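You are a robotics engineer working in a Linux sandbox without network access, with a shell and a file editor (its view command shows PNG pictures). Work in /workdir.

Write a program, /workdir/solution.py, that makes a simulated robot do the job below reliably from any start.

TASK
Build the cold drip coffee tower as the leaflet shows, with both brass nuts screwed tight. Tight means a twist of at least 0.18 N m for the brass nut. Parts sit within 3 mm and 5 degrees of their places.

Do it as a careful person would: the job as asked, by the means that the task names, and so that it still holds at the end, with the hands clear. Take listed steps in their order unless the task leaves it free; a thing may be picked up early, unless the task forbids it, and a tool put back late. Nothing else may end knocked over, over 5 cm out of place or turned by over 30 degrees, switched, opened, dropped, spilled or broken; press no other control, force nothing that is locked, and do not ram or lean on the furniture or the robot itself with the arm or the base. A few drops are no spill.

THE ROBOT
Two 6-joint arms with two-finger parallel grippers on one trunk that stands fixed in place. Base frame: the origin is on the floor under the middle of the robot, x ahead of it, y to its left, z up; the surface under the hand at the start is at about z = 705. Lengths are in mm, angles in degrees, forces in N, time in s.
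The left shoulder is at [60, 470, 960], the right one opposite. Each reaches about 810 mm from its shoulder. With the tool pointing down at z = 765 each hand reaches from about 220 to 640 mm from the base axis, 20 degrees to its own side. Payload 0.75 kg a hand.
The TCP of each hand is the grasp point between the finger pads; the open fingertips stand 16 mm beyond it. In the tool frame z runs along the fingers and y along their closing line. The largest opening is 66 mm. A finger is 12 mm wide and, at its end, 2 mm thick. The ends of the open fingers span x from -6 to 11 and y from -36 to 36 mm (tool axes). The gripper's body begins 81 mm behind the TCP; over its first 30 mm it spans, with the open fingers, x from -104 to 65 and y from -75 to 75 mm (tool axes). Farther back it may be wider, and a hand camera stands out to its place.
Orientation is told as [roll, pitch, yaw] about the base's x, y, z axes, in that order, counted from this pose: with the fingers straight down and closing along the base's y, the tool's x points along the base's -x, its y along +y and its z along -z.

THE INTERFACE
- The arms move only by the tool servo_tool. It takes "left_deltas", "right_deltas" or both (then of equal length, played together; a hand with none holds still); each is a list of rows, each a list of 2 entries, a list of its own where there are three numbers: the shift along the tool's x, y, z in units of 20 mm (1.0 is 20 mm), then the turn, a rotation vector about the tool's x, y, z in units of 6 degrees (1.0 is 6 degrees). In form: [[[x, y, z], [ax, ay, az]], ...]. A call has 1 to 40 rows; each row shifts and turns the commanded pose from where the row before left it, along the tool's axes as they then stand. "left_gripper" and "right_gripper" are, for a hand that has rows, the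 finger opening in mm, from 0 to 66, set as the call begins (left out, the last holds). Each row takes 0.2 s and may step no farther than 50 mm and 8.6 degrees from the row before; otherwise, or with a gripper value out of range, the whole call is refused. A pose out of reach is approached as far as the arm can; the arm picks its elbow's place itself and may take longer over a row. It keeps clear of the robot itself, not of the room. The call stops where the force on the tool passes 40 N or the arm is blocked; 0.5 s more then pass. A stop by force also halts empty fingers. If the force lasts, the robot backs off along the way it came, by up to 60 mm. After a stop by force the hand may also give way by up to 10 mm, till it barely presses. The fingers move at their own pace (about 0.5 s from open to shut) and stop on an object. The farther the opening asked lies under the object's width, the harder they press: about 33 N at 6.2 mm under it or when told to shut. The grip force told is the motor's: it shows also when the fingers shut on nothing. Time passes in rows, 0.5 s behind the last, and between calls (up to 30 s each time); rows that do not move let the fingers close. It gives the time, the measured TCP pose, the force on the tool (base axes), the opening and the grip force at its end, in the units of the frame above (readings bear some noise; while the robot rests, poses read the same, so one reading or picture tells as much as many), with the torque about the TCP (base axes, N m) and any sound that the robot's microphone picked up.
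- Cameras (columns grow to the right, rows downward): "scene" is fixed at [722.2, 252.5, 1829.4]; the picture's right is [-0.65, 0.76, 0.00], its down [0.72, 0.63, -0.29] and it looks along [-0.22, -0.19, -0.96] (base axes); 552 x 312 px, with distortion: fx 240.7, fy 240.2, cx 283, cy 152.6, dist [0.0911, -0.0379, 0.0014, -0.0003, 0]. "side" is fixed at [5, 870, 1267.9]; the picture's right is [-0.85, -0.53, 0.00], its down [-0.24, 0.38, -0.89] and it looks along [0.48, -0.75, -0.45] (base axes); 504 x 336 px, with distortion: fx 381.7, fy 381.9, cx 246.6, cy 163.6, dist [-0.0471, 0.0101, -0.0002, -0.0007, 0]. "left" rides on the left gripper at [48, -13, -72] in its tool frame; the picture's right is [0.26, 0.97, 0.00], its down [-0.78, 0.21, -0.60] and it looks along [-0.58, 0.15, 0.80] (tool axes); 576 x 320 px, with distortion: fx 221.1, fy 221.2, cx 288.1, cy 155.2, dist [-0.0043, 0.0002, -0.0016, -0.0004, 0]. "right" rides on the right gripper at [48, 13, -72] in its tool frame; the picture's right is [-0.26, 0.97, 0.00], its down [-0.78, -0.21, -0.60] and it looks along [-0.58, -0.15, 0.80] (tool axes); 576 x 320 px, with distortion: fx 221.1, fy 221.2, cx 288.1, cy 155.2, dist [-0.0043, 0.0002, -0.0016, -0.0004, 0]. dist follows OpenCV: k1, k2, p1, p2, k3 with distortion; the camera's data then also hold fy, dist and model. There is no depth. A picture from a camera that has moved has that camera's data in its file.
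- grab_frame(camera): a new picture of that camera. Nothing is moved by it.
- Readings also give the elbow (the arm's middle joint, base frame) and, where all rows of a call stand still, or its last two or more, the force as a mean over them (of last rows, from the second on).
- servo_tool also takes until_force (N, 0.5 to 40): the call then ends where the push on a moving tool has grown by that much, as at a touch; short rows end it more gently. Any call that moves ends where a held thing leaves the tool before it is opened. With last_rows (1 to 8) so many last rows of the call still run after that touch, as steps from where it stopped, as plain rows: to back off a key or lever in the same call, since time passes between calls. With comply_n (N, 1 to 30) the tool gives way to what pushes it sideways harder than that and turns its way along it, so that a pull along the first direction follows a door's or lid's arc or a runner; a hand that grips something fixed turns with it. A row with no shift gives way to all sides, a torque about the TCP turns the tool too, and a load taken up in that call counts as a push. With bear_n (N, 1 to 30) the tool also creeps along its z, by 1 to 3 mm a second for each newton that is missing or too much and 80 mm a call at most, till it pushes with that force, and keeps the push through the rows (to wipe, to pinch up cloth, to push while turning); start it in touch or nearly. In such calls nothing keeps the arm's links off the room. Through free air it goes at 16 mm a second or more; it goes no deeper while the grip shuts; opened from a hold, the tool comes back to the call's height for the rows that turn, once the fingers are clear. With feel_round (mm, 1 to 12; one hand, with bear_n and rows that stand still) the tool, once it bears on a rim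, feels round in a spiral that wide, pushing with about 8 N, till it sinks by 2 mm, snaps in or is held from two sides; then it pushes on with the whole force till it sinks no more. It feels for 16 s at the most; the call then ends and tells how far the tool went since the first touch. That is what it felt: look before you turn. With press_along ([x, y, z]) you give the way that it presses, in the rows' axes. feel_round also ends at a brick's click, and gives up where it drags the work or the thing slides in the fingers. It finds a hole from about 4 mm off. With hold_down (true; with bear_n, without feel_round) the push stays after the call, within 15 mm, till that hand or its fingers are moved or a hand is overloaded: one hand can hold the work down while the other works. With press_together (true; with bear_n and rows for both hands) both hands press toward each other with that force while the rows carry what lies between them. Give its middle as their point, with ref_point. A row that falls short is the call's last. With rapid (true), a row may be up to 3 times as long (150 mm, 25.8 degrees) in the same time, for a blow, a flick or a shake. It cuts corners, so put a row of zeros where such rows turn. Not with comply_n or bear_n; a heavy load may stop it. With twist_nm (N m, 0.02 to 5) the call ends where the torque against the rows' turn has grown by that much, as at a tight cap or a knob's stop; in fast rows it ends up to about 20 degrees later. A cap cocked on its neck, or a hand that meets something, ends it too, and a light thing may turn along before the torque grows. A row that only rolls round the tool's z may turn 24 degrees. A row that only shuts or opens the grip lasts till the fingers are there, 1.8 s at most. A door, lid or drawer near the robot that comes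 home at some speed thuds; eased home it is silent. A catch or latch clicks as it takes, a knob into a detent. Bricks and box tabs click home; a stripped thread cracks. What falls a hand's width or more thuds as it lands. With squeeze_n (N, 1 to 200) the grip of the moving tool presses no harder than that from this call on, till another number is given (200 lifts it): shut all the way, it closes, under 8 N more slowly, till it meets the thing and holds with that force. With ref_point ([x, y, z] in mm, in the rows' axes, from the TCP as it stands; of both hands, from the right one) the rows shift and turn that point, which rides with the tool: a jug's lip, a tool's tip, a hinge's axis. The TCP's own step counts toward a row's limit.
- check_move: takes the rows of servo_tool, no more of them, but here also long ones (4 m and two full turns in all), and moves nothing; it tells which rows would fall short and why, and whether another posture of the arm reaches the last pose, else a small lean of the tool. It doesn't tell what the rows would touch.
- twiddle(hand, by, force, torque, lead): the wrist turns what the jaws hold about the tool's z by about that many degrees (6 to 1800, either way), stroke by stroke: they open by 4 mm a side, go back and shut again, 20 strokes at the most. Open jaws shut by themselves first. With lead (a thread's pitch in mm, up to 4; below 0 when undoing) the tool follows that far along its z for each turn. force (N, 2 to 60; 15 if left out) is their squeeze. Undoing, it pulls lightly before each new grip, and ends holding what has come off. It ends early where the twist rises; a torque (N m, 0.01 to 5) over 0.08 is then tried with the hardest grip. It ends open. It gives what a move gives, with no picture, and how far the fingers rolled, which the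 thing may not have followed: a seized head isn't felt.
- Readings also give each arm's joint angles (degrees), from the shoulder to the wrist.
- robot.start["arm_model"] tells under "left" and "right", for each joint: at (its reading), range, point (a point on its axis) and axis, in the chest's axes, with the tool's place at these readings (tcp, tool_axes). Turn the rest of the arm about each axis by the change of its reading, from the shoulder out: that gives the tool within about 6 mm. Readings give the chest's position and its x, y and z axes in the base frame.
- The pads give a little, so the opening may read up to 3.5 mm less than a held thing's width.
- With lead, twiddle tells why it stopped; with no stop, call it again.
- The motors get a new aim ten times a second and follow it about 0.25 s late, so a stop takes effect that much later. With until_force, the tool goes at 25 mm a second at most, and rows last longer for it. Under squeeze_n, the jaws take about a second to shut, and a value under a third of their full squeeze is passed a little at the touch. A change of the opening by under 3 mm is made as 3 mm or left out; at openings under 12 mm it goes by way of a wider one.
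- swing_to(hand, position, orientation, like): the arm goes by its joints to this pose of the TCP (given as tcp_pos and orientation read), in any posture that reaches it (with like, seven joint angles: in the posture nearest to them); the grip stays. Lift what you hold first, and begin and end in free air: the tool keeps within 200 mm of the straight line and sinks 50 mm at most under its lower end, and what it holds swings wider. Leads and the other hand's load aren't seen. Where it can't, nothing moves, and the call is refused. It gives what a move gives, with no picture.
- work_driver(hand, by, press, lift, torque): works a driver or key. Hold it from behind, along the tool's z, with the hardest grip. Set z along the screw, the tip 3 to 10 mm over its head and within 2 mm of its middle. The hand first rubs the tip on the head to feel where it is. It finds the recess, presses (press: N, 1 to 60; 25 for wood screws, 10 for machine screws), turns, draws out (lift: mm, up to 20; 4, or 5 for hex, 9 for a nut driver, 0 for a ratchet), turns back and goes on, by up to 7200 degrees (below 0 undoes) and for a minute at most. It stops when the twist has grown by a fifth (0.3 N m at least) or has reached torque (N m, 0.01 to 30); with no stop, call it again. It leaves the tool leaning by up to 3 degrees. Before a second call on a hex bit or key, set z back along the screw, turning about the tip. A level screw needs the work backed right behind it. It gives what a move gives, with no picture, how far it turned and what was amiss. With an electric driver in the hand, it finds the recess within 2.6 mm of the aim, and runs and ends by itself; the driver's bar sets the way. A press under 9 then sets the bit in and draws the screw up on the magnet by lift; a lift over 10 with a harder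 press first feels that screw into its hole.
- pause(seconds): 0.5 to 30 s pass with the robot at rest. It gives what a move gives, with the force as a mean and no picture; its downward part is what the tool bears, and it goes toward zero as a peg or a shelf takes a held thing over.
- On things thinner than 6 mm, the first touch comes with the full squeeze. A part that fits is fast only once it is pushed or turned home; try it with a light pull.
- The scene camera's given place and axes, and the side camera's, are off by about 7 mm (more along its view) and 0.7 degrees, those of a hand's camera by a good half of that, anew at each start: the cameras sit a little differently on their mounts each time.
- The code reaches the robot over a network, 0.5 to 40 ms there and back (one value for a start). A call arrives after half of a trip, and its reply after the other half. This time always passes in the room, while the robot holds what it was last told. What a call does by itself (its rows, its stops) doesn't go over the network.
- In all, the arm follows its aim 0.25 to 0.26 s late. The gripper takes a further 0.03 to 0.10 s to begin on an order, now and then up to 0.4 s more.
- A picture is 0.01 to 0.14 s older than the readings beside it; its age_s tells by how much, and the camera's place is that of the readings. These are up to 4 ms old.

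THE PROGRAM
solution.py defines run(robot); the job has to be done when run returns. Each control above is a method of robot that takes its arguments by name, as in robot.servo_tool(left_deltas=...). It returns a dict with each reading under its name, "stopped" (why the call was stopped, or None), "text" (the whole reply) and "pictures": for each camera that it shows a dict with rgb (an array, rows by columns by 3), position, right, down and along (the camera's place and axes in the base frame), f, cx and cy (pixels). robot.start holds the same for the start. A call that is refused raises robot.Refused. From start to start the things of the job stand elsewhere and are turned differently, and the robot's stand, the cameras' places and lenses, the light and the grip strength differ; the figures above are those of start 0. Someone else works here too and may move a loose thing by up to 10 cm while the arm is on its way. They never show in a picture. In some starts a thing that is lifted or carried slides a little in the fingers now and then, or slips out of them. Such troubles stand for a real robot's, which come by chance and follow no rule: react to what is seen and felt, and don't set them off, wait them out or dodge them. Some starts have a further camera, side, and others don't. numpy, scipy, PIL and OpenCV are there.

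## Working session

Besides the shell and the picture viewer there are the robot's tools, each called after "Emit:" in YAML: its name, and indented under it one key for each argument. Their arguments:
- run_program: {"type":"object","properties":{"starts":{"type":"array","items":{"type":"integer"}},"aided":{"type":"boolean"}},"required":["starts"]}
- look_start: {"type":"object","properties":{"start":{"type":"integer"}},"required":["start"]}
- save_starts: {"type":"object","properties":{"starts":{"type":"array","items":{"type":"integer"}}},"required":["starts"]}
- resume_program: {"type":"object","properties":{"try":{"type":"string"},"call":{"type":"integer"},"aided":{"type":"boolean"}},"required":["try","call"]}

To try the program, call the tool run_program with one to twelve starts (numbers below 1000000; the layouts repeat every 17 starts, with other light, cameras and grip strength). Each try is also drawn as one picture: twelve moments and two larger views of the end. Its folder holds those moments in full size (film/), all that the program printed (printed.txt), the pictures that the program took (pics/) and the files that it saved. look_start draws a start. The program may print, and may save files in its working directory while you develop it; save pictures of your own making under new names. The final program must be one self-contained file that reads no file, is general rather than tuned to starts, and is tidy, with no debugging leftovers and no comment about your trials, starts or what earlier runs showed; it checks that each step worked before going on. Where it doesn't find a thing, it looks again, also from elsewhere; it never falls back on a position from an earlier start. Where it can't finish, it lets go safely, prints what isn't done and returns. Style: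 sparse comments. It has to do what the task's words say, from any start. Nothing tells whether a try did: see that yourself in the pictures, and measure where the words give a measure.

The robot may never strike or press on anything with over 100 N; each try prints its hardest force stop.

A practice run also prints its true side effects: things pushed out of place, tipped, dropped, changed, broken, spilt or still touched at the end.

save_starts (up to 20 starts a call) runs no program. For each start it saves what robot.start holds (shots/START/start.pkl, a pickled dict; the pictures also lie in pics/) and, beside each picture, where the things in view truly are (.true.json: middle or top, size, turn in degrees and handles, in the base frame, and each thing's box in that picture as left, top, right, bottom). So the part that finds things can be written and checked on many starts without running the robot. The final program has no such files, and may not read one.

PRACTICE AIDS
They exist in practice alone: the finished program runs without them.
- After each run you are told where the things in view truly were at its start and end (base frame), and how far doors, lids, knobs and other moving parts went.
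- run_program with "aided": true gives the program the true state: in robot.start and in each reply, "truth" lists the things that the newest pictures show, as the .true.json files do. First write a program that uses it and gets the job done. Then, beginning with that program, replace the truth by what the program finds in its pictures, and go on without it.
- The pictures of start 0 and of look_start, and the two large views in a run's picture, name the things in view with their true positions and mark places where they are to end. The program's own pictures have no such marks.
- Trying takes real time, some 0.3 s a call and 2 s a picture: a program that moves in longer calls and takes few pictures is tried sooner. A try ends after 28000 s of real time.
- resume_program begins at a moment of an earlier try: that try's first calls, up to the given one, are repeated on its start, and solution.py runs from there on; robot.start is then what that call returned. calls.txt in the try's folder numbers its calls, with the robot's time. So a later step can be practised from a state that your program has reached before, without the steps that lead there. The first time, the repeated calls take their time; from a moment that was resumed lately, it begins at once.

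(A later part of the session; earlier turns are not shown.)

```bash
cd /workdir && cat src/e_arm.py src/f_room.py
```

```text
# ---------------------------------------------------------------- moving an arm

STILL = [[0.0, 0.0, 0.0], [0.0, 0.0, 0.0]]
OPEN = 66.0


class Arm(Chain):
    """An arm that is steered in true poses, with its joints' sag and friction made up for."""

    def __init__(self, robot, name, arms):
        super().__init__(robot.start, name)
        self.robot, self.name, self.arms = robot, name, arms
        self.side = 1 if name == "left" else -1
        self.aim, self.way = None, np.ones(6)
        self.held, self.hold, self.style = None, None, None
        self.learnt = np.zeros((2, 6))
        self.note(robot.start)

    def note(self, reply):
        self.told = self.read(reply, self.name)
        self.opening = float(reply[self.name + "_opening"])

    def call(self, control, **options):
        try:
            reply = getattr(self.robot, control)(**options)
        except self.robot.Refused as refusal:
            raise Trouble(f"the {self.name} arm refused a move: {refusal}")
        for arm in self.arms:
            arm.note(reply)
        return reply

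    @property
    def q(self):
        return self.told + self.offsets

    @property
    def T(self):
        return self.fk(self.q)

    def lag(self, q, way):
        """How far the joints stay from their command when they last moved that way."""
        load = self.load(q)
        friction = rad([0.33, 0.3, 0.35, 0.25, 0.15, 0.5] + abs(load) * [0, 0.06, 0.04, 0, 0, 0])
        learnt = self.learnt[0] * (1 - way) / 2 + self.learnt[1] * (1 + way) / 2
        return rad(load * [0, 0.125, 0.13, 0.45, 0.4, 0]) - friction * way + learnt

    def load(self, q):
        T, axes, points = self.links(q)
        masses = [(0.8, points[1:3].mean(0), 2), (0.9, points[2:4].mean(0), 3), (1.1, (points[5] + T[:3, 3]) / 2, 5)]
        return sum(m * 0.00981 * (np.cross(EZ, at - points) * axes).sum(1) * (np.arange(6) < n) for m, at, n in masses)

    def reach(self, T):
        q = self.ik(T)
        if q is None:
            raise Trouble(f"a pose is out of the {self.name} arm's reach")
        return q

    def learn(self, T, gain=0.6):
        """Takes what the arm misses a pose by into the lag, little of the restless height; gives that miss."""
        error = difference(self.T, T)[:3]
        miss = self.q - self.reach(shifted(T, 0.4 * error[2] * EZ))
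        if abs(miss).max() < rad(2.5):
            self.learnt[(self.way > 0).astype(int), np.arange(6)] += gain * miss
            self.learnt = self.learnt.clip(-rad(1.2), rad(1.2))
        return error

    def aims_through(self, poses, bias=0.0):
        postures, aims = [self.reach(T) for T in poses], []
        for a, b in zip(postures, postures[1:]):
            self.way = np.where(abs(b - a) > rad(0.1) / len(poses), np.sign(b - a), self.way)
            aims.append(self.command(b + bias, self.way))
        return aims

    def advance(self, step, stride=4.0):
        """Shifts the tool on from where it stands, keeping the joints' present lead."""
        T, n = self.T, int(norm(step) / stride) + 1
        bias = self.reach(self.aim) - self.reach(self.command(self.q, self.way))
        return self.send(self.aims_through([shifted(T, step * k / n) for k in range(n + 1)], bias), 1)

    def line(self, T, stride=10.0, start=None, rest=1, **options):
        """Moves the tool straight to a pose."""
        start = self.T if start is None else start
        x = difference(T, start)
        n = int(max(norm(x[:3]), 3 * deg(norm(x[3:]))) / stride) + 1
        return self.send(self.aims_through([nudged(start, x * k / n) for k in range(n + 1)]), rest, **options)

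    def glide(self, T, last=14.0):
        """Moves straight to a pose and corrects the lag shortly before it."""
        x = difference(T, self.T)
        near = nudged(T, -x * min(0.6, last / norm(x[:3])))
        self.line(near, 12)
        self.learn(near, 0.8)
        return self.line(T, 6, near)

    def sink(self, T, within=0.6, tries=4):
        """Comes down on a pose, every joint moving as it will go on, till the readings agree."""
        way = np.where(np.linalg.solve(self.jacobian(self.reach(T)), np.r_[-EZ, 0, 0, 0]) < 0, -1.0, 1.0)
        back = -rad([0.9, 1.5, 1.6, 1.2, 1.0, 1.6]) * way
        for attempt in range(tries):
            self.way = way
            self.send([self.command(self.reach(shifted(T, up * EZ)) + back * (k < 2), way)
                       for k, up in enumerate((14, 14, 14, 8.5, 4, 0))], 1)
            error = self.learn(T, 0.45 if attempt else 0.8)
            say("      sink", error)  # DEV
            if norm(error[:2]) < within * (1 + 0.2 * attempt) and abs(error[2]) < 4:
                break

    def stir(self, T, radii):
        """Circles round a pose, once for each radius, and ends on it."""
        ring = [shifted(T, r * rz(a)[:, 0]) for r in radii for a in np.arange(8) * np.pi / 4]
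        return self.send(self.aims_through([T] + ring + [T]), 1)

    def roll(self, angle, rest=0):
        """Turns the last joint alone; gives the twist that the tool then exerts."""
        n = int(abs(deg(angle)) / 23.9) + 1
        rows = [[[0, 0, 0], [0, 0, deg(angle) / n / 6]]] * n
        self.way[5], self.aim = np.sign(angle), self.aim @ pose(R=rz(angle))
        return -self.T[:3, 2] @ self.play(rows + [STILL] * rest)[self.name + "_wrist_torque"]

    def relax(self):
        self.send([self.command(self.q, np.zeros(6))], 1)

    def command(self, q, way):
        return self.fk(q - self.offsets - self.lag(q, way))

    def as_told(self, q):
        """The pose that holds this posture, as the robot itself reckons it."""
        return self.told_stand @ inverse(self.stand) @ self.command(q, np.zeros(6))

    def anchor(self):
        """Sets the commanded pose anew, to hold the arm where it is."""
        q = self.told - self.lag(self.q, np.zeros(6))
        self.aim, T = self.fk(q), self.as_told(self.q)
        R = T[:3, :3] @ ry(np.pi)
        turns = deg([np.arctan2(R[2, 1], R[2, 2]), -np.arcsin(R[2, 0]), np.arctan2(R[1, 0], R[0, 0])])
        self.call("swing_to", hand=self.name, position=T[:3, 3].tolist(), orientation=turns.tolist(),
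                  like=np.insert(deg(q) * self.signs, 2, 0).tolist())

    def astray(self):
        """Whether the arm stands farther from its command than sag and friction explain."""
        q = self.ik(self.aim)
        return q is None or abs(wrap(self.told - q - self.lag(self.q, self.way))).max() > rad(2.5)

    def rows(self, aims):
        rows = []
        for aim in aims:
            x = difference(aim, self.aim)
            n = int(max(norm(x[:3]) / 48, deg(norm(x[3:])) / 8.4)) + 1
            for _ in range(n):
                back = self.aim[:3, :3].T
                rows.append([(back @ x[:3] / n / 20).tolist(), (back @ deg(x[3:]) / n / 6).tolist()])
                self.aim = nudged(self.aim, x / n)
        return rows

    def play(self, rows, **options):
        for k in range(0, len(rows), 40):
            reply = self.call("servo_tool", **{self.name + "_deltas": rows[k:k + 40]}, **options)
            if reply["stopped"]:
                self.anchor()
                raise Trouble(f"the {self.name} arm was stopped: {reply['stopped']}")
        return reply

    def send(self, aims, rest=0, **options):
        return self.play(self.rows(aims) + [STILL] * rest, **options)

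    def follow(self, path, rest=1):
        """Goes through these postures, resting a moment at each."""
        aims, a, stride = [], self.q, 32.0 if self.held is None else 24.0
        for b in path:
            self.way = np.where(abs(b - a) > rad(0.05), np.sign(b - a), self.way)
            steps = np.linspace(a, b, 9)
            moves = np.array([difference(self.fk(v), self.fk(u)) for u, v in zip(steps, steps[1:])])
            n = int(8 * max(norm(moves[:, :3], axis=1).max() / stride, deg(norm(moves[:, 3:], axis=1)).max() / 7.5)) + 1
            aims += [self.command(a + (b - a) * min(k / n, 1), self.way) for k in range(1, n + 2)]
            a = b
        return self.send(aims, rest - 1)

    def grip(self, opening, rest=3, **options):
        return self.send([], rest, **{self.name + "_gripper": float(opening)}, **options)

    def look(self):
        picture = self.robot.grab_frame(camera=self.name)["pictures"][self.name]
        return View(picture, self, self.told.copy(), self.opening)

    def hand_pose(self, x, y, z, heading, lean, roll=0):
        """A pose given for the right arm, mirrored for the left."""
        flip = -self.side
        return pose((x, y * flip, z), rz(rad(heading) * flip) @ rx(rad(roll) * flip) @ ry(rad(180 - lean)))


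PARK = (260, -520, 1010, 0, 0)
SURVEY = [(220, -210, 990, 10, -5, -5), (410, -130, 1040, -10, -20, 5), (440, -50, 1010, -40, -5, 10),
          (420, -100, 1010, -70, -30, 20), (440, -510, 1010, -170, -35, 0), (450, -420, 1040, -20, -30, 20),
          (230, -210, 1010, 90, -25, -10), (400, -110, 1010, 140, -35, 15), (470, -520, 1040, 90, -10, 10),
          (450, -470, 1040, 170, -35, 20), (410, -520, 990, 110, -20, -10), (260, -560, 990, 10, -10, 20)]


# ---------------------------------------------------------------- keeping clear

PINCH = np.array([3.0, 0.0, 9.0])


def carried(T, balls):
    return np.c_[apply(T, balls[:, :3]), balls[:, 3]]


def finger_balls():
    balls = []
    for z in (14, 10, 5, -1, -8, -16, -26, -37, -49, -61, -72):
        back = 16 - z
        r, wide = min(1.5 + 0.14 * back, 10), min(5.5 + 0.35 * back, 28 if z > -55 else 21)
        balls += [(3.5 - 0.04 * back + x, min(0.11 * back, 6) + r, z, r) for x in np.linspace(r - wide, wide - r, 3)]
    return np.array(balls)


FINGER = finger_balls()
PALM = np.vstack([filled(-18, 18, -77, 77, -99, -73, 9), filled(-39, 12, -17, 17, -135, -87, 12),
                  filled(-58, -36, -14, 14, -137, -115, 10),
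                  carried(pose((-79, 0, -117), ry(rad(27))), filled(-23, 23, -23, 23, -13, 13, 9)),
                  [(-6, 0, z, 38) for z in (-160, -180, -200)]])
LENS = np.vstack([filled(41, 67, -12, 12, -94, -69, 9), filled(17, 45, -6, 6, -92, -81, 6)])


def hand_balls(opening, side):
    """The gripper in its tool frame, the fingers first."""
    finger = FINGER + [0, opening / 2, 0, 0]
    return np.vstack([finger, finger * [1, -1, 1, 1], LENS - [0, 14 * side, 0, 0], PALM])


def hand_solids(arm):
    """The gripper as bodies that hide things."""
    boxes = [((-20, 20), (-78, 78), (-100, -72)), ((-104, 32), (-38, 38), (-200, -95)),
             ((17, 68), (-14 - 14 * arm.side, 14 - 14 * arm.side), (-95, -68))]
    pieces = finger_pieces(arm.opening) + [np.array(list(itertools.product(*box)), float) for box in boxes]
    return [Body("hand", arm.T, Hull(corners)) for corners in pieces]


def arm_balls(arm, q, hand):
    """The hand's balls and the arm's links in the room."""
    T, _, joints = arm.links(q)
    links = np.vstack([np.linspace(joints[3], joints[2], 9)[1:], np.linspace(joints[2], joints[1], 5)[1:3]])
    return np.vstack([carried(T, hand), np.c_[links, np.full(len(links), 42.0)]])


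def gaps(balls, bodies, far=60.0, floor=TABLE):
    """The room between each ball and the bodies or the floor, up to far."""
    flat = balls.reshape(-1, 4)
    least = flat[:, 2] - floor
    for body in bodies:
        near = np.flatnonzero(((flat[:, :3] - body.middle) ** 2).sum(1) < (body.shape.radius + far + flat[:, 3]) ** 2)
        least[near] = np.minimum(least[near], body.shape.distance(apply(inverse(body.T), flat[near, :3])))
    return np.minimum(least - flat[:, 3], far).reshape(balls.shape[:-1])


def apart(a, b):
    """The least gap between two sets of balls."""
    return (cdist(a[:, :3], b[:, :3]) - a[:, 3:] - b[:, 3]).min()


# The robot's own platform and the feet of its shoulders.
TRUNK = [Body("trunk", pose((-35, 0, 600)), Shape(plates=[(215, 600, 0, 230, [])])),
         Body("trunk", pose((60, 0, 830), rz(np.pi / 2)), Shape([(0, 116, 0, 80, y) for y in (-470, 470)]))]


class Clutter:
    """Whatever stands on the table besides the known things, carved out of the air by the pictures.

    Things as brown as the table escape that, so away from the known things the table counts as crowded.
    """

    STEP = 10.0

    def __init__(self, views, things):
        plan, heights = PLAN[::4, ::4], TABLE + self.STEP * np.arange(32)
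        cells = np.stack(np.broadcast_arrays(plan[..., :1], plan[..., 1:], heights), -1)
        clear, shown = np.zeros((2, *cells.shape[:3]))
        for view in views:
            tint = tones(cv2.GaussianBlur(view.smooth, (0, 0), 1.2)) - view.chain.wood
            known = np.uint8((abs(tint[..., 1:]) < [0.15, 0.2]).all(2) & (tint[..., 0] > -0.45))
            for body in things:
                view.paint(known, apply(body.T, body.shape.corners), 1)
            uv, depth = view.project(cells)
            sees = view.sees(uv) & (depth > 60)
            u, v = uv[sees].round().astype(int).T
            shown += sees
            clear[sees] += cv2.dilate(known, np.ones((3, 3)))[v, u]
        solid = (clear <= 0.2 * shown) & (shown > 0) & (shown[..., :1] > 2)
        self.front = min(b.middle[0] for b in things) + 30
        solid &= cells[..., 0] > self.front
        tops = np.uint8(np.cumprod(solid[..., 1:], axis=2).sum(2))
        for step, size in ((cv2.MORPH_OPEN, 3), (cv2.MORPH_CLOSE, 9), (cv2.MORPH_OPEN, 7)):
            tops = cv2.morphologyEx(tops, step, np.ones((size, size)))
        self.plan, self.tops, self.levels = plan, tops, np.arange(len(heights))
        self.corner, self.middle, self.radius = cells[0, 0, 0], cells.mean((0, 1, 2)), 2000
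        self.fence(things)

    def fence(self, things):
        crowded = (beyond(things, self.plan) > 100) & (self.plan[..., 0] > self.front)
        tops = np.maximum(self.tops, 22 * crowded)
        self.field = distance_transform_edt(self.levels >= tops[..., None], self.STEP)

    def distance(self, points):
        at = (points - self.corner) / self.STEP
        inside = np.clip(at, 0, np.array(self.field.shape) - 1)
        return np.hypot(map_coordinates(self.field, inside.T, order=1), self.STEP * norm(at - inside, axis=1))
```

```bash
cd /workdir && cat src/d_mosaic.py src/d_locate.py src/d_fit.py
```

```text
# ---------------------------------------------------------------- finding the things

PITCH = 2.5
PLAN = np.stack(np.meshgrid(np.arange(170, 860, PITCH), np.arange(-800, 800, PITCH), indexing="ij"), -1)


def tones(rgb):
    """Lightness, redness and blueness, as logarithms."""
    r, g, b = np.moveaxis(np.log(rgb + 12), -1, 0)
    return np.stack([(r + g + b) / 3, r - g, b - g], -1)


def laid_flat(view, plan, z):
    """The view's colours at the plan's points at a height, and the weight of each."""
    points = np.dstack([plan, np.full(plan.shape[:2], z)])
    uv, depth = view.project(points)
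    weight = view.sees(uv) * (depth > 50) * np.clip((680 - norm(points - view.T[:3, 3], axis=2)) / 250, 0, 1)
    return cv2.remap(view.smooth, uv.astype(np.float32), None, cv2.INTER_LINEAR), weight.astype(np.float32)


def wood_tone(views):
    flats = [laid_flat(view, PLAN[76:200:3, 90:530:3], TABLE) for view in views]
    seen = tones(np.vstack([rgb[weight > 0] for rgb, weight in flats]))
    return np.median(seen[seen[:, 1] - seen[:, 2] > 0.3], axis=0)


def mosaic(views, plan, z):
    """The views laid over each other at a height: tones, counted from the wood's, and edge directions."""
    total, weights = np.zeros((*plan.shape[:2], 5), np.float32), np.zeros(plan.shape[:2], np.float32)
    for view in views:
        rgb, weight = laid_flat(view, plan, z)
        image = tones(rgb) - view.chain.wood
        dx, dy = (cv2.Sobel(image, -1, k, 1 - k, scale=1 / 8) / TONE_SPREAD for k in (0, 1))
        xx, xy, yy = (dx * dx).sum(2), (dx * dy).sum(2), (dy * dy).sum(2)
        total += np.dstack([image, np.dstack([xx - yy, 2 * xy]) / (xx + yy + 0.15)[..., None]]) * weight[..., None]
        weights += weight
    return np.where(weights[..., None] > 0.2, total / (weights[..., None] + 1e-6), np.nan)


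DARK_BRASS = (-0.65, -0.03, -0.39)
# kind: its tones in the mosaic, the radius of its spot, the heights of that spot, the heights of its rim
LOOKS = {"board": ([(-0.06, -0.31, 0.37), (0.3, -0.25, 0.25)], 0, [9], []),
         "base": ([(-0.09, -0.06, 0.17)], 0, [25], []),
         "tank": ([(0.04, -0.48, 0.59)], 27.5, [33], [71, 80]),
         "cup": ([(0, -0.59, 0.07)], 26, [33], [62, 71]),
         "jar": ([(-0.11, 0.05, -0.09)], 27.5, [33], [62, 71]),
         "lid": ([(-0.75, -0.28, 0.3)], 28, [17], [12, 17, 25]),
         "spreader": ([(0.46, -0.29, 0.33)], 27, [17], [17, 25]),
         "strainer": ([(0.05, -0.28, 0.31)], 27, [17], [17, 25]),
         "filter": ([(0.1, -0.26, 0.31)], 23, [9], [4, 12]),
         "shelf": ([(-0.06, -0.07, 0.17)], 0, [17], []),
         "sleeve": ([(-0.27, -0.02, -0.36), DARK_BRASS], 9, [60, 12], []),
         "valve": ([(-0.2, -0.02, -0.3), DARK_BRASS], 6, [95, 12], []),
         "nut": ([(-0.25, -0.06, -0.41), DARK_BRASS], 13.5, [17], [17, 25])}
TONE_SPREAD = np.float32([0.16, 0.06, 0.055])


def likeness(image, kind):
    return np.nan_to_num(np.max([1 / (1 + (((image[..., :3] - np.float32(tone)) / TONE_SPREAD) ** 2).sum(-1) / 6) ** 2
                                 for tone in LOOKS[kind][0]], axis=0)).astype(np.float32)


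def not_brass(sleeve, view):
    """How many points along the upper half of a sleeve show another colour than brass."""
    uv = view.project(apply(sleeve.T, np.outer(np.arange(40, 83, 2), EZ)))[0]
    u, v = uv[view.sees(uv)].round().astype(int).T
    return (tones(cv2.GaussianBlur(view.smooth, (0, 0), 4)[v, u])[:, 2] - view.chain.wood[2] > -0.25).sum()


def spot_map(image, kind):
    """How much each place looks like a round spot of the kind's tones, and how much like its tones alone."""
    r = LOOKS[kind][1] / PITCH
    image = np.nan_to_num(image[..., :3])
    inner, outer = cv2.GaussianBlur(image, (0, 0), 0.35 * r), cv2.GaussianBlur(image, (0, 0), 0.15 * r)
    steps = [np.round((1.3 * r + 1) * rz(a)[:2, 0]).astype(int) for a in np.arange(16) * np.pi / 8]
    contrast = np.sort([(((np.roll(outer, step, (0, 1)) - inner) / TONE_SPREAD) ** 2).sum(2) for step in steps], axis=0)
    like = likeness(inner, kind)
    return like * (contrast / (contrast + 1.5))[2:7].mean(0), like


def ring_map(image, radius):
    """How well edges run round each place at this radius."""
    x, y = np.mgrid[-15:16, -15:16] * PITCH
    band, twice = np.exp(-0.5 * ((np.hypot(x, y) - radius) / 1.5) ** 2), 2 * np.arctan2(y, x)
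    return sum(cv2.filter2D(np.nan_to_num(image[..., k]), -1, np.float32(band * wave / band.sum()))
               for k, wave in ((3, np.cos(twice)), (4, np.sin(twice))))


def plate_map(image, kind):
    """How well the kind's rectangle covers its tones at each place, and at which turn."""
    dx, dy = SHAPES[kind].plates[0][:2]
    half = int(np.hypot(dx, dy) / PITCH) + 8
    grid = np.dstack(np.mgrid[-half:half + 1, -half:half + 1]) * PITCH
    like, turns, maps = likeness(image, kind), rad(np.arange(0, 180, 4)), []
    for turn in turns:
        beyond = (abs(grid @ rz(turn)[:2, :2]) - [dx, dy]).max(2)
        inside, rim = beyond < 0, abs(beyond - 8) < 6
        maps.append(cv2.filter2D(like, -1, np.float32(inside / inside.sum() - 0.8 * rim / rim.sum()),
                                 borderType=cv2.BORDER_CONSTANT))
    return np.max(maps, axis=0), turns[np.argmax(maps, axis=0)]


def beyond(bodies, places):
    """How far places lie outside the bodies' common outline, seen from above."""
    sides = ConvexHull(np.vstack([apply(b.T, b.shape.corners)[:, :2] for b in bodies])).equations
    return (places[..., :2] @ sides[:, :2].T + sides[:, 2]).max(-1)


def remote(bodies, places):
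    """Whether places lie far from the boards and all else that is known of the job."""
    return sum(b.kind == "board" for b in bodies) > 1 and beyond(bodies, places) > 130


def proposals(kind, plan, image_at, taken, unlikely):
    """The likeliest places for a kind, each with its turn and likeness, away from the bodies that have taken theirs."""
    _, radius, heights, rims = LOOKS[kind]
    if radius:
        strength, like = np.max([spot_map(image_at(z), kind) for z in heights], axis=0)
        turn = 0 * like
        if rims:
            rings = np.max([ring_map(image_at(z), radius) for z in rims], axis=0)
            strength = 0.25 * strength + rings.clip(0) * like ** 0.5
    else:
        strength, turn = plate_map(image_at(heights[0]), kind)
        like = strength.copy()
    strength = strength * (1 - 0.7 * unlikely)
    while True:
        k = np.unravel_index(strength.argmax(), strength.shape)
        if strength[k] <= 0.01:
            return
        strength[norm(plan - plan[k], axis=2) < (18 if radius else SHAPES[kind].plates[0][1] * 1.2)] = 0
        if not any(covers(b, plan[k]) for b in taken if b.kind != "board" or kind == "board"):
            yield plan[k], turn[k], like[k]


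def covers(body, place):
    """Whether a place lies within the body's outline, seen from above."""
    corners = apply(body.T, body.shape.corners)[:, :2]
    return cv2.pointPolygonTest(cv2.convexHull(np.float32(corners)), tuple(map(float, place[:2])), False) > 0


def clashes(a, b):
    return a.shape.distance(apply(inverse(a.T) @ b.T, b.shape.fixed[::3, :3])).min() < -5 or \
        norm(a.middle - b.middle) < 12


def stood_up(body, views, others):
    """The body standing level on the table or a board, if that fits the pictures as well."""
    if body.tilt > rad(16):
        return body
    raised = body.kind not in ("base", "board") and any(covers(b, body.middle) for b in others if b.kind == "board")
    level = Body(body.kind, pose([*body.middle[:2], TABLE + 9 * raised], levelled(body.T)[:3, :3]))
    views = best_views(views, body.middle, 9)
    fit([freedom([level], (1.5, 1.5, 1.2), (0, 0, 1.0 * bool(body.shape.plates)))], views, near(body, others), 6, views)
    return level if level.score > body.score - 0.025 else body


def search(kind, plan, floor, image_at, views, others, count, sure):
    """The bodies of a kind that fit the pictures best, as many as wanted and found."""
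    places = proposals(kind, plan, image_at, others if floor == TABLE else [], remote(others, plan))
    places, found = list(itertools.islice(places, 2 * count + 3)), []
    for turns in (leanings(0, 12, 24), leanings(38, 52, 66, 80, 94, 108, 180)):
        for place, turn, like in places:
            if not any(b.merit > sure and covers(b, place) for b in found):
                tried = [rz(turn)] if SHAPES[kind].plates else turns
                found.append(locate(kind, np.r_[place, floor], tried, views, others))
                found[-1].merit += 0.6 * like - 0.3 * remote(others, place)
        best = []
        for body in sorted(found, key=lambda b: -b.merit):
            if not any(clashes(b, body) for b in best + others if (b.kind == "board") == (kind == "board")):
                best.append(body)
        best = best[:count]
        if SHAPES[kind].plates or len(best) == count and best[-1].merit > sure:
            break
    search.log.append((kind, [round(b.merit, 2) for b in best], sorted([round(b.merit, 2) for b in found if b not in best and not any(norm(b.middle - c.middle) < 30 for c in best)])[-1:]))  # DEV
    return [b for b in best if b.merit > UNSURE]


search.log = []  # DEV
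SURE, LIKELY, UNSURE = 1.4, 1.2, 0.9


def find(kinds, views, known, plan=PLAN, floor=TABLE, sure=SURE):
    """Finds things of these kinds that rest at about one height among the known ones."""
    image_at = functools.cache(lambda z: mosaic(views, plan, floor + z))
    found = []
    for kind in LOOKS:
        if kind in kinds:
            found += search(kind, plan, floor, image_at, views, known + found, kinds.count(kind), sure)
    for k, body in enumerate(found):
        others = known + found[:k] + found[k + 1:]
        finer = locate(body.kind, np.r_[body.middle[:2], floor], [body.T[:3, :3]], views, others, 4)
        found[k] = stood_up(finer, views, others) if floor == TABLE else finer
        found[k].merit, found[k].floor = body.merit, floor
    return found


def patch(place, half):
    """The part of the plan round a place."""
    i, j = np.unravel_index(norm(PLAN - place[:2], axis=2).argmin(), PLAN.shape[:2])
    n = int(half / PITCH)
    return PLAN[max(i - n, 0):i + n, max(j - n, 0):j + n]


# ---------------------------------------------------------------- searching for a pose

def ridges(view):
    """How much each pixel stands out as an edge, for eight directions of its normal."""
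    if view.ridges is None:
        dx, dy = (cv2.Sobel(view.smooth, -1, 1 - k, k, ksize=1, scale=0.5) for k in (0, 1))
        xx, xy, yy = (dx * dx).sum(2), (dx * dy).sum(2), (dy * dy).sum(2)
        maps = []
        for a in np.arange(8) * np.pi / 8:
            across = np.float32(xx * np.cos(a) ** 2 + xy * np.sin(2 * a) + yy * np.sin(a) ** 2)
            edge = np.float32(across / (across + view.grain ** 2 + 3 * (xx + yy - across)))
            maps.append(cv2.GaussianBlur(edge, (0, 0), 0.6) - cv2.GaussianBlur(edge, (0, 0), 4))
        view.ridges = np.int8(np.clip(maps, -1, 1) * 120) * np.int8(view.free)
    return view.ridges


def sweep(bodies, views, others, offsets):
    """The offset at which the bodies' outlines lie best on edges, with its merit."""
    total, count = np.zeros(len(offsets)), 20
    for view, body in itertools.product(views, bodies):
        _, uv, normal, _ = outline(body, view, view.T, bodies + others + view.hidden, 4.5)
        shifts = view.project(body.middle + offsets)[0] - view.project(body.middle)[0]
        u, v = ((np.float32(uv[:, k] + 0.5) + np.float32(shifts[:, k, None])).clip(0, last - 1).astype(np.int32)
                for k, last in enumerate(view.size))
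        direction = np.round(np.arctan2(normal[:, 1], normal[:, 0]) * 8 / np.pi).astype(int) % 8
        total += ridges(view)[direction, v, u].sum(1) / 120
        count += len(uv)
    return total.max() / count ** 0.75, offsets[total.argmax()]


def lattice(half, step, heights=(0,)):
    axis = np.arange(-(half // step), half // step + 1) * step
    return np.array(list(itertools.product(axis, axis, heights)), float)


def best_views(views, point, count):
    """The nearest views that show a point."""
    probes = point + lattice(20, 20)
    showing = [(norm(v.T[:3, 3] - point) / share, v) for v in views
               if (share := v.sees(v.project(probes)[0]).mean()) > 0.3]
    return [v for _, v in sorted(showing, key=lambda s: s[0])[:count]]


def leanings(*tilts):
    """Orientations tilted by these angles toward all sides."""
    return [rz(a) @ ry(rad(tilt)) for tilt in tilts
            for a in np.linspace(0, 2 * np.pi, max(1, round(26 * np.sin(rad(tilt)))), endpoint=False)]


def resting(kind, place, R):
    """The part with its middle over a place and its lowest point level with it."""
    shape = SHAPES[kind]
    return pose([*(place[:2] - R[:2] @ shape.middle), place[2] - (shape.corners @ R[2]).min()], R)


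def lowest(body):
    return apply(body.T, body.shape.corners)[:, 2].min()


def near(body, others):
    return [b for b in others if b.kind != "board" and norm((b.middle - body.middle)[:2]) < 90 + b.shape.radius]


def locate(kind, place, turns, views, others, half=12):
    """The part that fits the views best near a place, in one of these orientations or close to it."""
    views = best_views(views, place + 25 * EZ, 9)
    others = near(Body(kind, resting(kind, place, turns[0])), others)
    offsets, trials = lattice(half, 2, (0, 4.5, 9)), []
    for R in turns:
        body = Body(kind, resting(kind, place, R))
        merit, offset = sweep([body], views[:6], others, offsets)
        trials.append((merit, shifted(body.T, offset)))
    found = [Body(kind, T) for _, T in sorted(trials, key=lambda t: -t[0])[:3]]
    turn = {"shelf": (6, 1.5, 2), "base": (0.2, 0.2, 2), "board": (0.1, 0.1, 1.5)}.get(kind, (5, 5, 0))
    for body in found:
        fit([freedom([body], (2, 2, 2), turn, body.T[:3, :3])], views, others, 6, views)
        afloat = max(abs(lowest(body) - place[2] - 4.5) - 7, 0)
        evidence = body.seen ** 1.1 / (body.seen + min(1.8 * body.shape.radius, 90))
        body.merit = body.score * evidence - 0.02 * afloat - 0.05 * (body.tilt > 1)
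    return max(found, key=lambda b: b.merit)


# ---------------------------------------------------------------- fitting shapes to picture edges

SWAY = rad([0.15, 0.15, 0.15, 0.2, 0.2, 0.4])
DICE = np.random.default_rng(0)


def freedom(bodies, shift, turn, axes=np.eye(3), pivot=None):
    """How bodies may be off together (mm and degrees, one sigma), as twists about each one's origin."""
    pivot = bodies[0].middle if pivot is None else pivot
    turns, used = axes * rad(turn), np.r_[shift, turn] > 0
    return {b: np.block([[axes * shift, np.cross(turns.T, b.T[:3, 3] - pivot).T], [np.zeros((3, 3)), turns]])[:, used]
            for b in bodies}


def outline(body, view, T, blockers, gap=3.0):
    """The body's visible edge points: places, pixels, normals and how they move per millimetre."""
    points, steps = body.shape.edges(apply(inverse(body.T), T[:3, 3]))
    points, steps = apply(body.T, points), steps @ body.T[:3, :3].T
    uv, depth = view.project(points, T)
    along = view.project(points + steps * 0.1, T)[0] - uv
    keep = view.sees(uv) & (depth > 15)
    keep &= np.diff(np.cumsum(keep * np.minimum(10 * norm(along, axis=1), gap)) // gap, prepend=0) > 0
    for other in blockers:
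        keep[keep] = ~other.blocks(points[keep], T[:3, 3])
    uv, normal = uv[keep], unit(along[keep])[:, ::-1] * [1, -1]
    slope = np.c_[normal * view.K[[0, 1], [0, 1]], -((uv - view.K[:2, 2]) * normal).sum(1)] / depth[keep, None]
    return points[keep], uv, normal, slope @ T[:3, :3].T


def crossings(view, uv, normal, reach):
    """The strongest picture edges along each normal: offsets in pixels and strengths from 0 to 1."""
    offsets = np.arange(-reach - 1.5, reach + 1.6, 0.5)
    across = normal[:, ::-1] * [1, -1]
    at = uv[:, None, None] + offsets[:, None] * normal[:, None, None] + \
        np.array([-1.5, 0, 1.5])[:, None, None] * across[:, None, None]
    strip = cv2.remap(view.smooth, at.reshape(len(uv), -1, 2).astype(np.float32), None, cv2.INTER_CUBIC,
                      borderMode=cv2.BORDER_REPLICATE).reshape(len(uv), 3, -1, 3)
    change = strip[:, :, 3:] - strip[:, :, :-3]
    g = norm(change.mean(1), axis=2) / 1.5
    askew = norm(change[:, 0] - change[:, 2], axis=2) / 3
    a, b, c = g[:, :-2], g[:, 1:-1], g[:, 2:]
    place = offsets[2:-3] + 0.25 + 0.25 * (a - c) / np.minimum(a - 2 * b + c, -1e-6)
    strength = b * b / (b * b + view.grain ** 2 + 3 * askew[:, 1:-1] ** 2)
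    strength *= (b > a) & (b >= c) & view.sees(at[:, 1, 2:-3])
    top = np.argsort(-strength, axis=1)[:, :2 + int(reach // 3)]
    return np.take_along_axis(place, top, 1), np.take_along_axis(strength, top, 1)


def snap(d, places, strengths, width):
    pull = strengths * np.exp(-0.5 * ((places - d[..., None]) / width) ** 2)
    return pull.max(-1), places[np.arange(len(places)), pull.argmax(-1)]


def settle(J, places, strengths, x0, starts, widths):
    """Moves each start to the nearest good agreement of edges and prior; gives the best."""
    x, eye = starts, np.eye(J.shape[1])
    for width in widths:
        pull, target = snap(x @ J.T, places, strengths, width)
        weighted = (pull ** 2 / (pull + 0.15) / (1.5 * width) ** 2)[:, None, :] * J.T
        H = weighted @ J + eye
        x = np.linalg.solve(H, weighted @ target[:, :, None] - x0[:, None])[:, :, 0]
    best = np.argmax(snap(x @ J.T, places, strengths, widths[-1])[0].sum(1) - 0.7 * ((x + x0) ** 2).sum(1))
    return x[best]


def promising(J, places, strengths, x0, reach, keep=14):
    """Draws poses from the prior and keeps those that lie on most edges."""
    steps = np.arange(-reach - 2, reach + 3, dtype=np.float32)
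    table = snap(np.tile(steps[:, None], len(J)), places, strengths, 2.0)[0]
    table[[0, -1]] = table.mean()
    x = DICE.normal(size=(2400, J.shape[1])) * DICE.uniform(0.3, 1.3, (2400, 1))
    x[0] = 0
    for scatter in (0.2, 0):
        index = np.clip(x @ J.T + reach + 2.5, 0, len(steps) - 1).astype(int)
        merit = table[index, np.arange(len(J))].sum(1) - 0.7 * ((x + x0) ** 2).sum(1)
        x = x[np.argsort(-merit)[:60]]
        if scatter:
            x = np.vstack([x] + [x + DICE.normal(size=x.shape) * scatter for _ in range(15)])
    return x[:keep]


def fit(freedoms, views, others=(), reach=10, fixed=(), gap=3.0):
    """Fits bodies to the views within their freedoms; all but the fixed views may sway a little.

    Each body gets its score (the share of its edges found) and the number of edge points seen.
    Gives the score of all together.
    """
    ends = np.cumsum([0] + [next(iter(f.values())).shape[1] for f in freedoms] + [6 * (v not in fixed) for v in views])
    n, x, modes = ends[len(freedoms)], np.zeros(ends[-1]), {}
    for k, group in enumerate(freedoms):
        for body, twists in group.items():
            modes.setdefault(body, np.zeros((6, len(x))))[:, ends[k]:ends[k + 1]] = twists
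            body.score, body.seen = 0.0, 0
    sways = [np.zeros((6, len(x))) for _ in views]
    for k, (view, sway) in enumerate(zip(views, sways), len(freedoms)):
        if view not in fixed:
            sway[:, ends[k]:ends[k + 1]] = view.joint_map() * SWAY
    origins, blockers = {b: b.T for b in modes}, list(modes) + [b for b in others if b not in modes]
    for stage, span in enumerate((reach, 4, 3)):
        found, cameras = [], [nudged(view.T, sway @ x) for view, sway in zip(views, sways)]
        for (i, body), (view, sway, T) in itertools.product(enumerate(modes), zip(views, sways, cameras)):
            points, uv, normal, slope = outline(body, view, T, blockers + view.hidden, gap * (1.5 if span > 4 else 1))
            if len(uv) > 3:
                J = np.c_[slope, np.cross(points - body.T[:3, 3], slope)] @ modes[body] \
                    - np.c_[slope, np.cross(points - T[:3, 3], slope)] @ sway
                found.append((J, *crossings(view, uv, normal, span), np.full(len(uv), i)))
        if not found:
            return 0.0
        J, places, strengths, owner = map(np.concatenate, zip(*found))
        if span > 4:
            few = slice(None, None, len(J) // 500 + 1)
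            part = J[few, :n], places[few], strengths[few], x[:n]
            x[:n] += settle(*part, promising(*part, span), (2.5, 2, 1.5, 1.2))
        else:
            widths = (1.6, 1.3, 1, 0.8) if stage < 2 else (0.9, 0.7, 0.6)
            step = settle(J, places, strengths, x, np.zeros((1, len(x))), widths)
            x += step
            pull = snap(J @ step, places, strengths, 0.9)[0]
            for i, body in enumerate(modes):
                body.seen = int((owner == i).sum())
                body.score = pull[owner == i].sum() / (body.seen + 5)
        for body, twists in modes.items():
            body.T = nudged(origins[body], twists @ x)
    for view, sway in zip(views, sways):  # DEV
        view.fitted = nudged(view.T, sway @ x)  # DEV
    return pull.sum() / (len(pull) + 5)
```

```bash
cd /workdir && cat src/h_grasp.py src/k_hands.py
```

```text
# ---------------------------------------------------------------- choosing grasps and viewpoints

# kind: pinch height, width there, best lean, squeeze
GRIPS = {"jar": (46, 57, 35, 18), "strainer": (14.5, 58, 30, 15), "cup": (48, 54, 35, 18), "filter": (52, 8, 35, 18),
         "spreader": (14.5, 54, 30, 15), "sleeve": (60, 18, 40, 22), "nut": (12, 29, 20, 22), "tank": (56, 57, 35, 18),
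         "valve": (90, 14, 35, 18), "lid": (14.5, 57, 30, 15), "shelf": (9, 54, 10, 30)}
Style = collections.namedtuple("Style", "grasps costs turns width opening")


def grasp(height, heading, lean, along=0.0):
    """The tool's pose in a part's frame."""
    R = rz(heading) @ ry(np.pi - lean)
    return pose([along, 0, height] - R @ PINCH, R)


def styles(kind):
    """A kind's grasps at heading zero: those for building, and spare ones for moving a part to a handier pose."""
    height, width, best, _ = GRIPS[kind]

    def style(choices, step, width, opening):
        grasps, costs = zip(*choices)
        return Style(grasps, np.array(costs), rad(np.arange(0, 360, step)), width, min(opening, OPEN))

    if kind == "shelf":
        across = [(grasp(height, 0, rad(lean), along), 0.06 * abs(lean - best) + 0.05 * abs(along))
                  for lean in range(0, 51, 5) for along in range(-80, 81, 10)]
        by_rim = [(pose((0, -22.2, 4), rx(rad(roll))) @ grasp(5, heading, rad(lean)), 0.1 * (roll + abs(lean)))
                  for roll in range(0, 41, 5) for heading in (0, np.pi) for lean in (0, 15, 30)]
        return style(across, 180, width, OPEN), style(by_rim, 180, 11.5, 24)
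    upright = [(grasp(height, 0, rad(lean)), 0.1 * abs(lean - best) + 3 * (lean < 0))
               for lean in (-35, -20, 0, 10, 20, 28, 35, 42, 50, 60, 75, 90)]
    deep = min(height, SHAPES[kind].height - 10.5)
    any_way = [(grasp(height if abs(lean) < 90 else deep, 0, rad(lean)), 0) for lean in range(-175, 180, 10)]
    return style(upright, 15, width, width + 22), style(any_way, 15, width, width + 22)


def ease(arm, poses, opening, bodies, own=None, reserve=False):
    """How comfortably the arm stands in each pose, in millimetres of room; the fingers may come closer."""
    postures = [arm.ik(T) for T in poses]
    slack = np.array([-1 if q is None else arm.slack(q) for q in postures])
    result, good = np.full(len(poses), -99.0), np.flatnonzero(slack > 0)
    if len(good):
        hand = hand_balls(opening, arm.side)
        balls = np.array([arm_balls(arm, postures[k], hand) for k in good])
        room, n = gaps(balls, bodies, 30), 2 * len(FINGER)
        if own is not None:
            room[:, n:] = np.minimum(room[:, n:], gaps(balls[:, n:], [own], 30))
        tips = np.r_[FINGER[:, 2], FINGER[:, 2]] > -10
        room[:, :n] += np.where(tips, 7, 3)
        for k in np.flatnonzero((balls[:, :len(hand), 0].min(1) < 235) & (room.min(1) > -5)):
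            told = carried(arm.as_told(postures[good[k]]), hand)
            room[k, :len(hand)] = np.minimum(room[k, :len(hand)], gaps(told, TRUNK, floor=0) - 4)
        joints = 8 + deg(slack[good])
        if reserve:
            joints = np.minimum(joints, [0.4 * deg(postures[k][2] - arm.bend) - 3 for k in good])
        result[good] = np.minimum(room.min(1), joints) + 0.1 * np.minimum(room[:, n:].min(1), 30) - 3
    return result


def viewpoints(cell, arm, target, directions, distance):
    """Postures in which the hand camera sees the target, each with its direction's number and its room."""
    ray = unit(arm.mount[:3, :3] @ [0, -0.33, 1])
    poses = []
    for direction, turn in itertools.product(directions, rad(np.arange(0, 360, 30))):
        R = rot(direction * turn) @ turn_onto(ray, -direction)
        poses.append(pose(target + direction * distance - R @ arm.mount[:3, 3], R))
    postures = [(q, k // 12) for k, q in enumerate(map(arm.ik, poses)) if q is not None and arm.slack(q) > rad(3)]
    if not postures:
        return []
    room = cell.room(arm, [q for q, _ in postures], cell.outfit(arm), cell.obstacles())
    return [(q, k, gap) for (q, k), gap in zip(postures, room)]


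def heading_to(azimuth, elevation):
    return np.array([np.cos(azimuth) * np.cos(elevation), np.sin(azimuth) * np.cos(elevation), np.sin(elevation)])


# ---------------------------------------------------------------- picking and setting down

HOVER = pose((12, 0, -65))
Plan = collections.namedtuple("Plan", "merit part arm style grasp goal")


def rising(T):
    return [shifted(T, up * EZ) for up in (0, 50, 25)]


class Hands(Cell):
    """Picks things up and lets them go."""

    def comfort(self, arm, part, style, chosen, poses, picking=False):
        """For each chosen grasp, the best turn about the part's axis and the ease with the part at all these poses."""
        tools = [spin(a) @ style.grasps[k] for k in chosen for a in style.turns]
        stations = [(T, np.eye(4)) for T in poses] + [(poses[0], pose(HOVER[:3, 3] * k)) for k in (1, 0.5)] * picking
        bodies, least = self.obstacles(part), np.full(len(tools), 14.0)
        for T, back in stations:
            live = np.flatnonzero(least > -8)
            least[live] = np.minimum(least[live], ease(arm, [T @ tools[k] @ back for k in live], style.opening,
                                                       bodies, Body(part.kind, T), reserve=not picking))
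        outward = unit((poses[0][:3, 3] - arm.shoulder) * [1, 1, 0])
        least += [0.8 * (poses[0] @ G)[:3, 0] @ -outward for G in tools]
        for tried, k in itertools.product(self.tried * picking, np.flatnonzero(least > 0)):
            x = difference(poses[0] @ tools[k], tried)
            least[k] *= 0.4 if norm(x[:3]) < 20 and norm(x[3:]) < rad(22) else 1
        least = least.reshape(len(chosen), -1)
        return style.turns[least.argmax(1)], least.max(1)

    def planner(self, part, style):
        """Gives a function that finds the best way to take the part through goal poses."""
        every = np.arange(len(style.grasps))
        picks = [(arm, *self.comfort(arm, part, style, every, rising(part.T), picking=True)) for arm in self.arms]

        def plan(goals):
            plans = [Plan(-99, part, None, style, None, None)]
            for arm, here, first in picks:
                live = np.flatnonzero(first > -2)
                if len(live):
                    there, second = self.comfort(arm, part, style, live, goals)
                    worst = np.minimum(first[live], second)
                    worth = worst + 3 * np.minimum(worst - 4, 0) + 0.15 * (first[live] + second)
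                    k = np.argmax(worth - style.costs[live])
                    plans.append(Plan(worst[k], part, arm, style, spin(here[live[k]]) @ style.grasps[live[k]],
                                      goals[0] @ spin(there[k] - here[live[k]])))
            return max(plans, key=lambda p: p.merit)

        return plan

    def refit(self, part, view):
        """Places a resting part anew by one picture; tells whether it is still about there."""
        before = part.T
        loose = part.tilt > rad(2)
        axes = part.T[:3, :3]
        fit([freedom([part], (3, 3, 1.2), (0, 0, 0)),
             freedom([part], (0, 0, 0), (3 if loose else 0.5,) * 2 + (1.5 * (part.kind == "shelf"),), axes)],
            [view], self.things, 14, [view])
        say("    refit", part.kind, part.middle - apply(before, part.shape.middle), round(part.score, 2), part.seen)  # DEV
        keep([view], [part], self.things)  # DEV
        if part.score < 0.35:
            part.T = before
        return part.score >= 0.35

    def pick(self, plan, lift=45.0):
        _, part, arm, style, G, _ = plan
        self.park(self.other(arm))
        self.tried.append(part.T @ G)
        arm.grip(style.opening, 4)
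        self.travel(arm, arm.reach(part.T @ G @ HOVER))
        arm.send([], 1)
        arm.learn(part.T @ G @ HOVER)
        self.lost.append(part)
        if not self.refit(part, arm.look()):
            raise Trouble(f"the {part.kind} is not where it was")
        tips = carried(part.T @ G, hand_balls(style.opening, arm.side))
        T = shifted(part.T @ G, np.clip(1 - gaps(tips, [], floor=lowest(part)).min(), 0, 4) * EZ)
        x = difference(arm.T, T @ HOVER)
        if norm(x[:3]) > 30 or norm(x[3:]) > rad(15):
            raise Trouble(f"the hand is not over the {part.kind}")
        if abs(x[:3] @ T[:3, 1]) > 2.5:
            arm.glide(T @ pose(0.6 * HOVER[:3, 3]))
        arm.glide(T)
        for _ in range(2):
            if norm(arm.learn(T)) < 2:
                break
            arm.line(T @ pose((0, 0, -14)))
            arm.line(T, 6, T @ pose((0, 0, -14)))
        say("    at grasp", difference(arm.T, T)[:3], (T - part.T @ G)[2, 3])  # DEV
        if norm(difference(arm.T, T)[:3]) > 6:
            raise Trouble(f"the hand does not get to the {part.kind}")
        arm.grip(0, 8, squeeze_n=GRIPS[part.kind][3])
        say("    opening", arm.opening)  # DEV
        if abs(arm.opening + 1.2 - style.width) > 3:
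            raise Trouble(f"the fingers missed the {part.kind}")
        arm.held, arm.hold, arm.style = part, inverse(arm.T) @ part.T, style
        self.lost.remove(part)
        start = arm.T
        arm.line(shifted(start, lift * EZ), 8)
        if (arm.T - start)[2, 3] < lift - 10:
            arm.line(start, 8)
            self.lost.append(part)
            self.release(arm)
            raise Trouble(f"the {part.kind} does not come up freely")

    def release(self, arm):
        part = arm.held
        part.T = arm.T @ arm.hold
        arm.grip(arm.style.opening, 3)
        arm.held = None

    def set_down(self, arm, goal):
        """Lets the held part go at a resting pose, where it may still settle."""
        T = shifted(goal @ inverse(arm.hold), 2 * EZ)
        self.travel(arm, arm.reach(shifted(T, 43 * EZ)))
        arm.glide(T)
        self.lost.append(arm.held)
        self.release(arm)
        arm.line(arm.T @ HOVER)

    def free_places(self, part):
        """A few places on the boards with room for a part, the best first."""
        edge = np.array([112, 160]) - min(part.shape.radius, 45)
        places = [np.r_[apply(b.T, p)[:2], TABLE + 9] for b in self.things if b.kind == "board"
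                  for p in lattice(160, 16) if (abs(p[:2]) < edge).all()]
        places = np.array(places or [np.r_[part.middle[:2], TABLE]])
        bodies = [b for b in self.obstacles(part) if b.kind != "board"]
        probes = np.array([np.c_[places + z * EZ, np.zeros(len(places))] for z in (5, 40, 80)])
        room = gaps(probes, bodies, 110, floor=0).min(0)
        chosen = []
        for count, arm in zip((5, 8), sorted(self.arms, key=lambda arm: norm(arm.shoulder - part.middle))):
            reach = norm((places - arm.shoulder)[:, :2], axis=1)
            for k in np.argsort(0.25 * abs(reach - 400) + np.maximum(reach - 560, 0) - room):
                if len(chosen) < count and all(norm(places[k] - p) > 50 for p in chosen):
                    chosen.append(places[k])
        return chosen

    def rests(self, part):
        """Groups of poses in which a part can be set down: upright, else on its side, else turned as it is."""
        R, headings = part.T[:3, :3], rad(np.arange(0, 360, 45))
        if part.kind == "shelf":
            tiers = [[rz(a) @ levelled(part.T)[:3, :3] for a in rad([0, 30, -30, 60, -60, 90])]]
        else:
            # A flat part that is let go on its rim, leaning a little, falls onto its foot.
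            sides = [ry(rad(tilt)) for tilt in ((78, 90) if part.shape.height < 20 else (90,))] + [R]
            tiers = [[np.eye(3)] * (part.kind != "valve")] + [[rz(a) @ side for a in headings] for side in sides]
        bodies, balls = self.obstacles(part), part.shape.balls()
        for turns, place in itertools.product(tiers, self.free_places(part)):
            poses = [resting(part.kind, place, R) for R in turns]
            yield [T for T in poses if gaps(carried(shifted(T, 6 * EZ), balls), bodies).min() > 2]

    def rearrangement(self, part, goals):
        """A plan that sets a part down where it is easier to take on to the goals, if there is one."""
        start, (usual, spare) = part.T, styles(part.kind)
        planners = [self.planner(part, style) for style in (usual, spare)]
        for poses in self.rests(part):
            plans = [plan(rising(T)) for T in poses for plan in planners]
            for plan in sorted([p for p in plans if p.merit > 0], key=lambda p: -p.merit)[:3]:
                part.T = plan.goal
                onward = part.tilt > rad(115) or self.planner(part, usual)(goals).merit > 3
                part.T = start
                if onward:
                    return plan
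        return None

    def put_aside(self, arm):
        """Sets the held part down on a free place."""
        style = arm.style._replace(grasps=[inverse(arm.hold)])
        for T in itertools.chain.from_iterable(self.rests(arm.held)):
            (turn,), (merit,) = self.comfort(arm, arm.held, style, [0], rising(T))
            if merit > 0:
                return self.set_down(arm, T @ spin(turn))
        raise Trouble(f"there is no place for the {arm.held.kind}")

    def post(self, arm, points, landmarks, postures, distance):
        """Sends the other arm to watch the points from the side, with landmarks in view; gives it, if there is room."""
        watcher, target = self.other(arm), points.mean(0)
        sample = next(v for v in self.views if v.chain is watcher)
        own = unit((arm.camera(arm.told)[:3, 3] - target) * [1, 1, 0])
        directions = [heading_to(a, e) for a in rad(np.arange(0, 360, 20)) for e in rad([14, 28, 45])]
        screens = [b for b in self.things if b is not arm.held] + hand_solids(arm)
        theirs = np.vstack([arm_balls(arm, q, self.outfit(arm))[::2] for q in postures])
        for distance in (distance, distance + 50):
            posts = []
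            clear = [~np.any([b.blocks(points, target + d * distance) for b in screens], axis=0) for d in directions]
            for q, k, gap in viewpoints(self, watcher, target, directions, distance):
                gap = min(gap, apart(arm_balls(watcher, q, self.outfit(watcher))[::2], theirs) - 25) if gap > 5 else gap
                if gap > 5:
                    camera = watcher.fk(q) @ watcher.mount
                    seen = (clear[k] & sample.sees(sample.project(points, camera)[0])).mean()
                    seen += 0.3 * sample.sees(sample.project(landmarks, camera)[0]).mean()
                    posts.append((30 * seen + 12 * abs(np.cross(own, directions[k])[2]) + 0.4 * min(gap, 25)
                                  - 10 * abs(directions[k][2] - 0.35) - abs(q[3]) - 0.5 * abs(q[5]), q))
            for _, q in sorted(posts, key=lambda p: -p[0])[:3]:
                try:
                    route = self.route(watcher, watcher.q, q)
                except Trouble:
                    continue
                watcher.grip(OPEN, 1)
                watcher.follow(route, rest=2)
                return watcher
        return None
```

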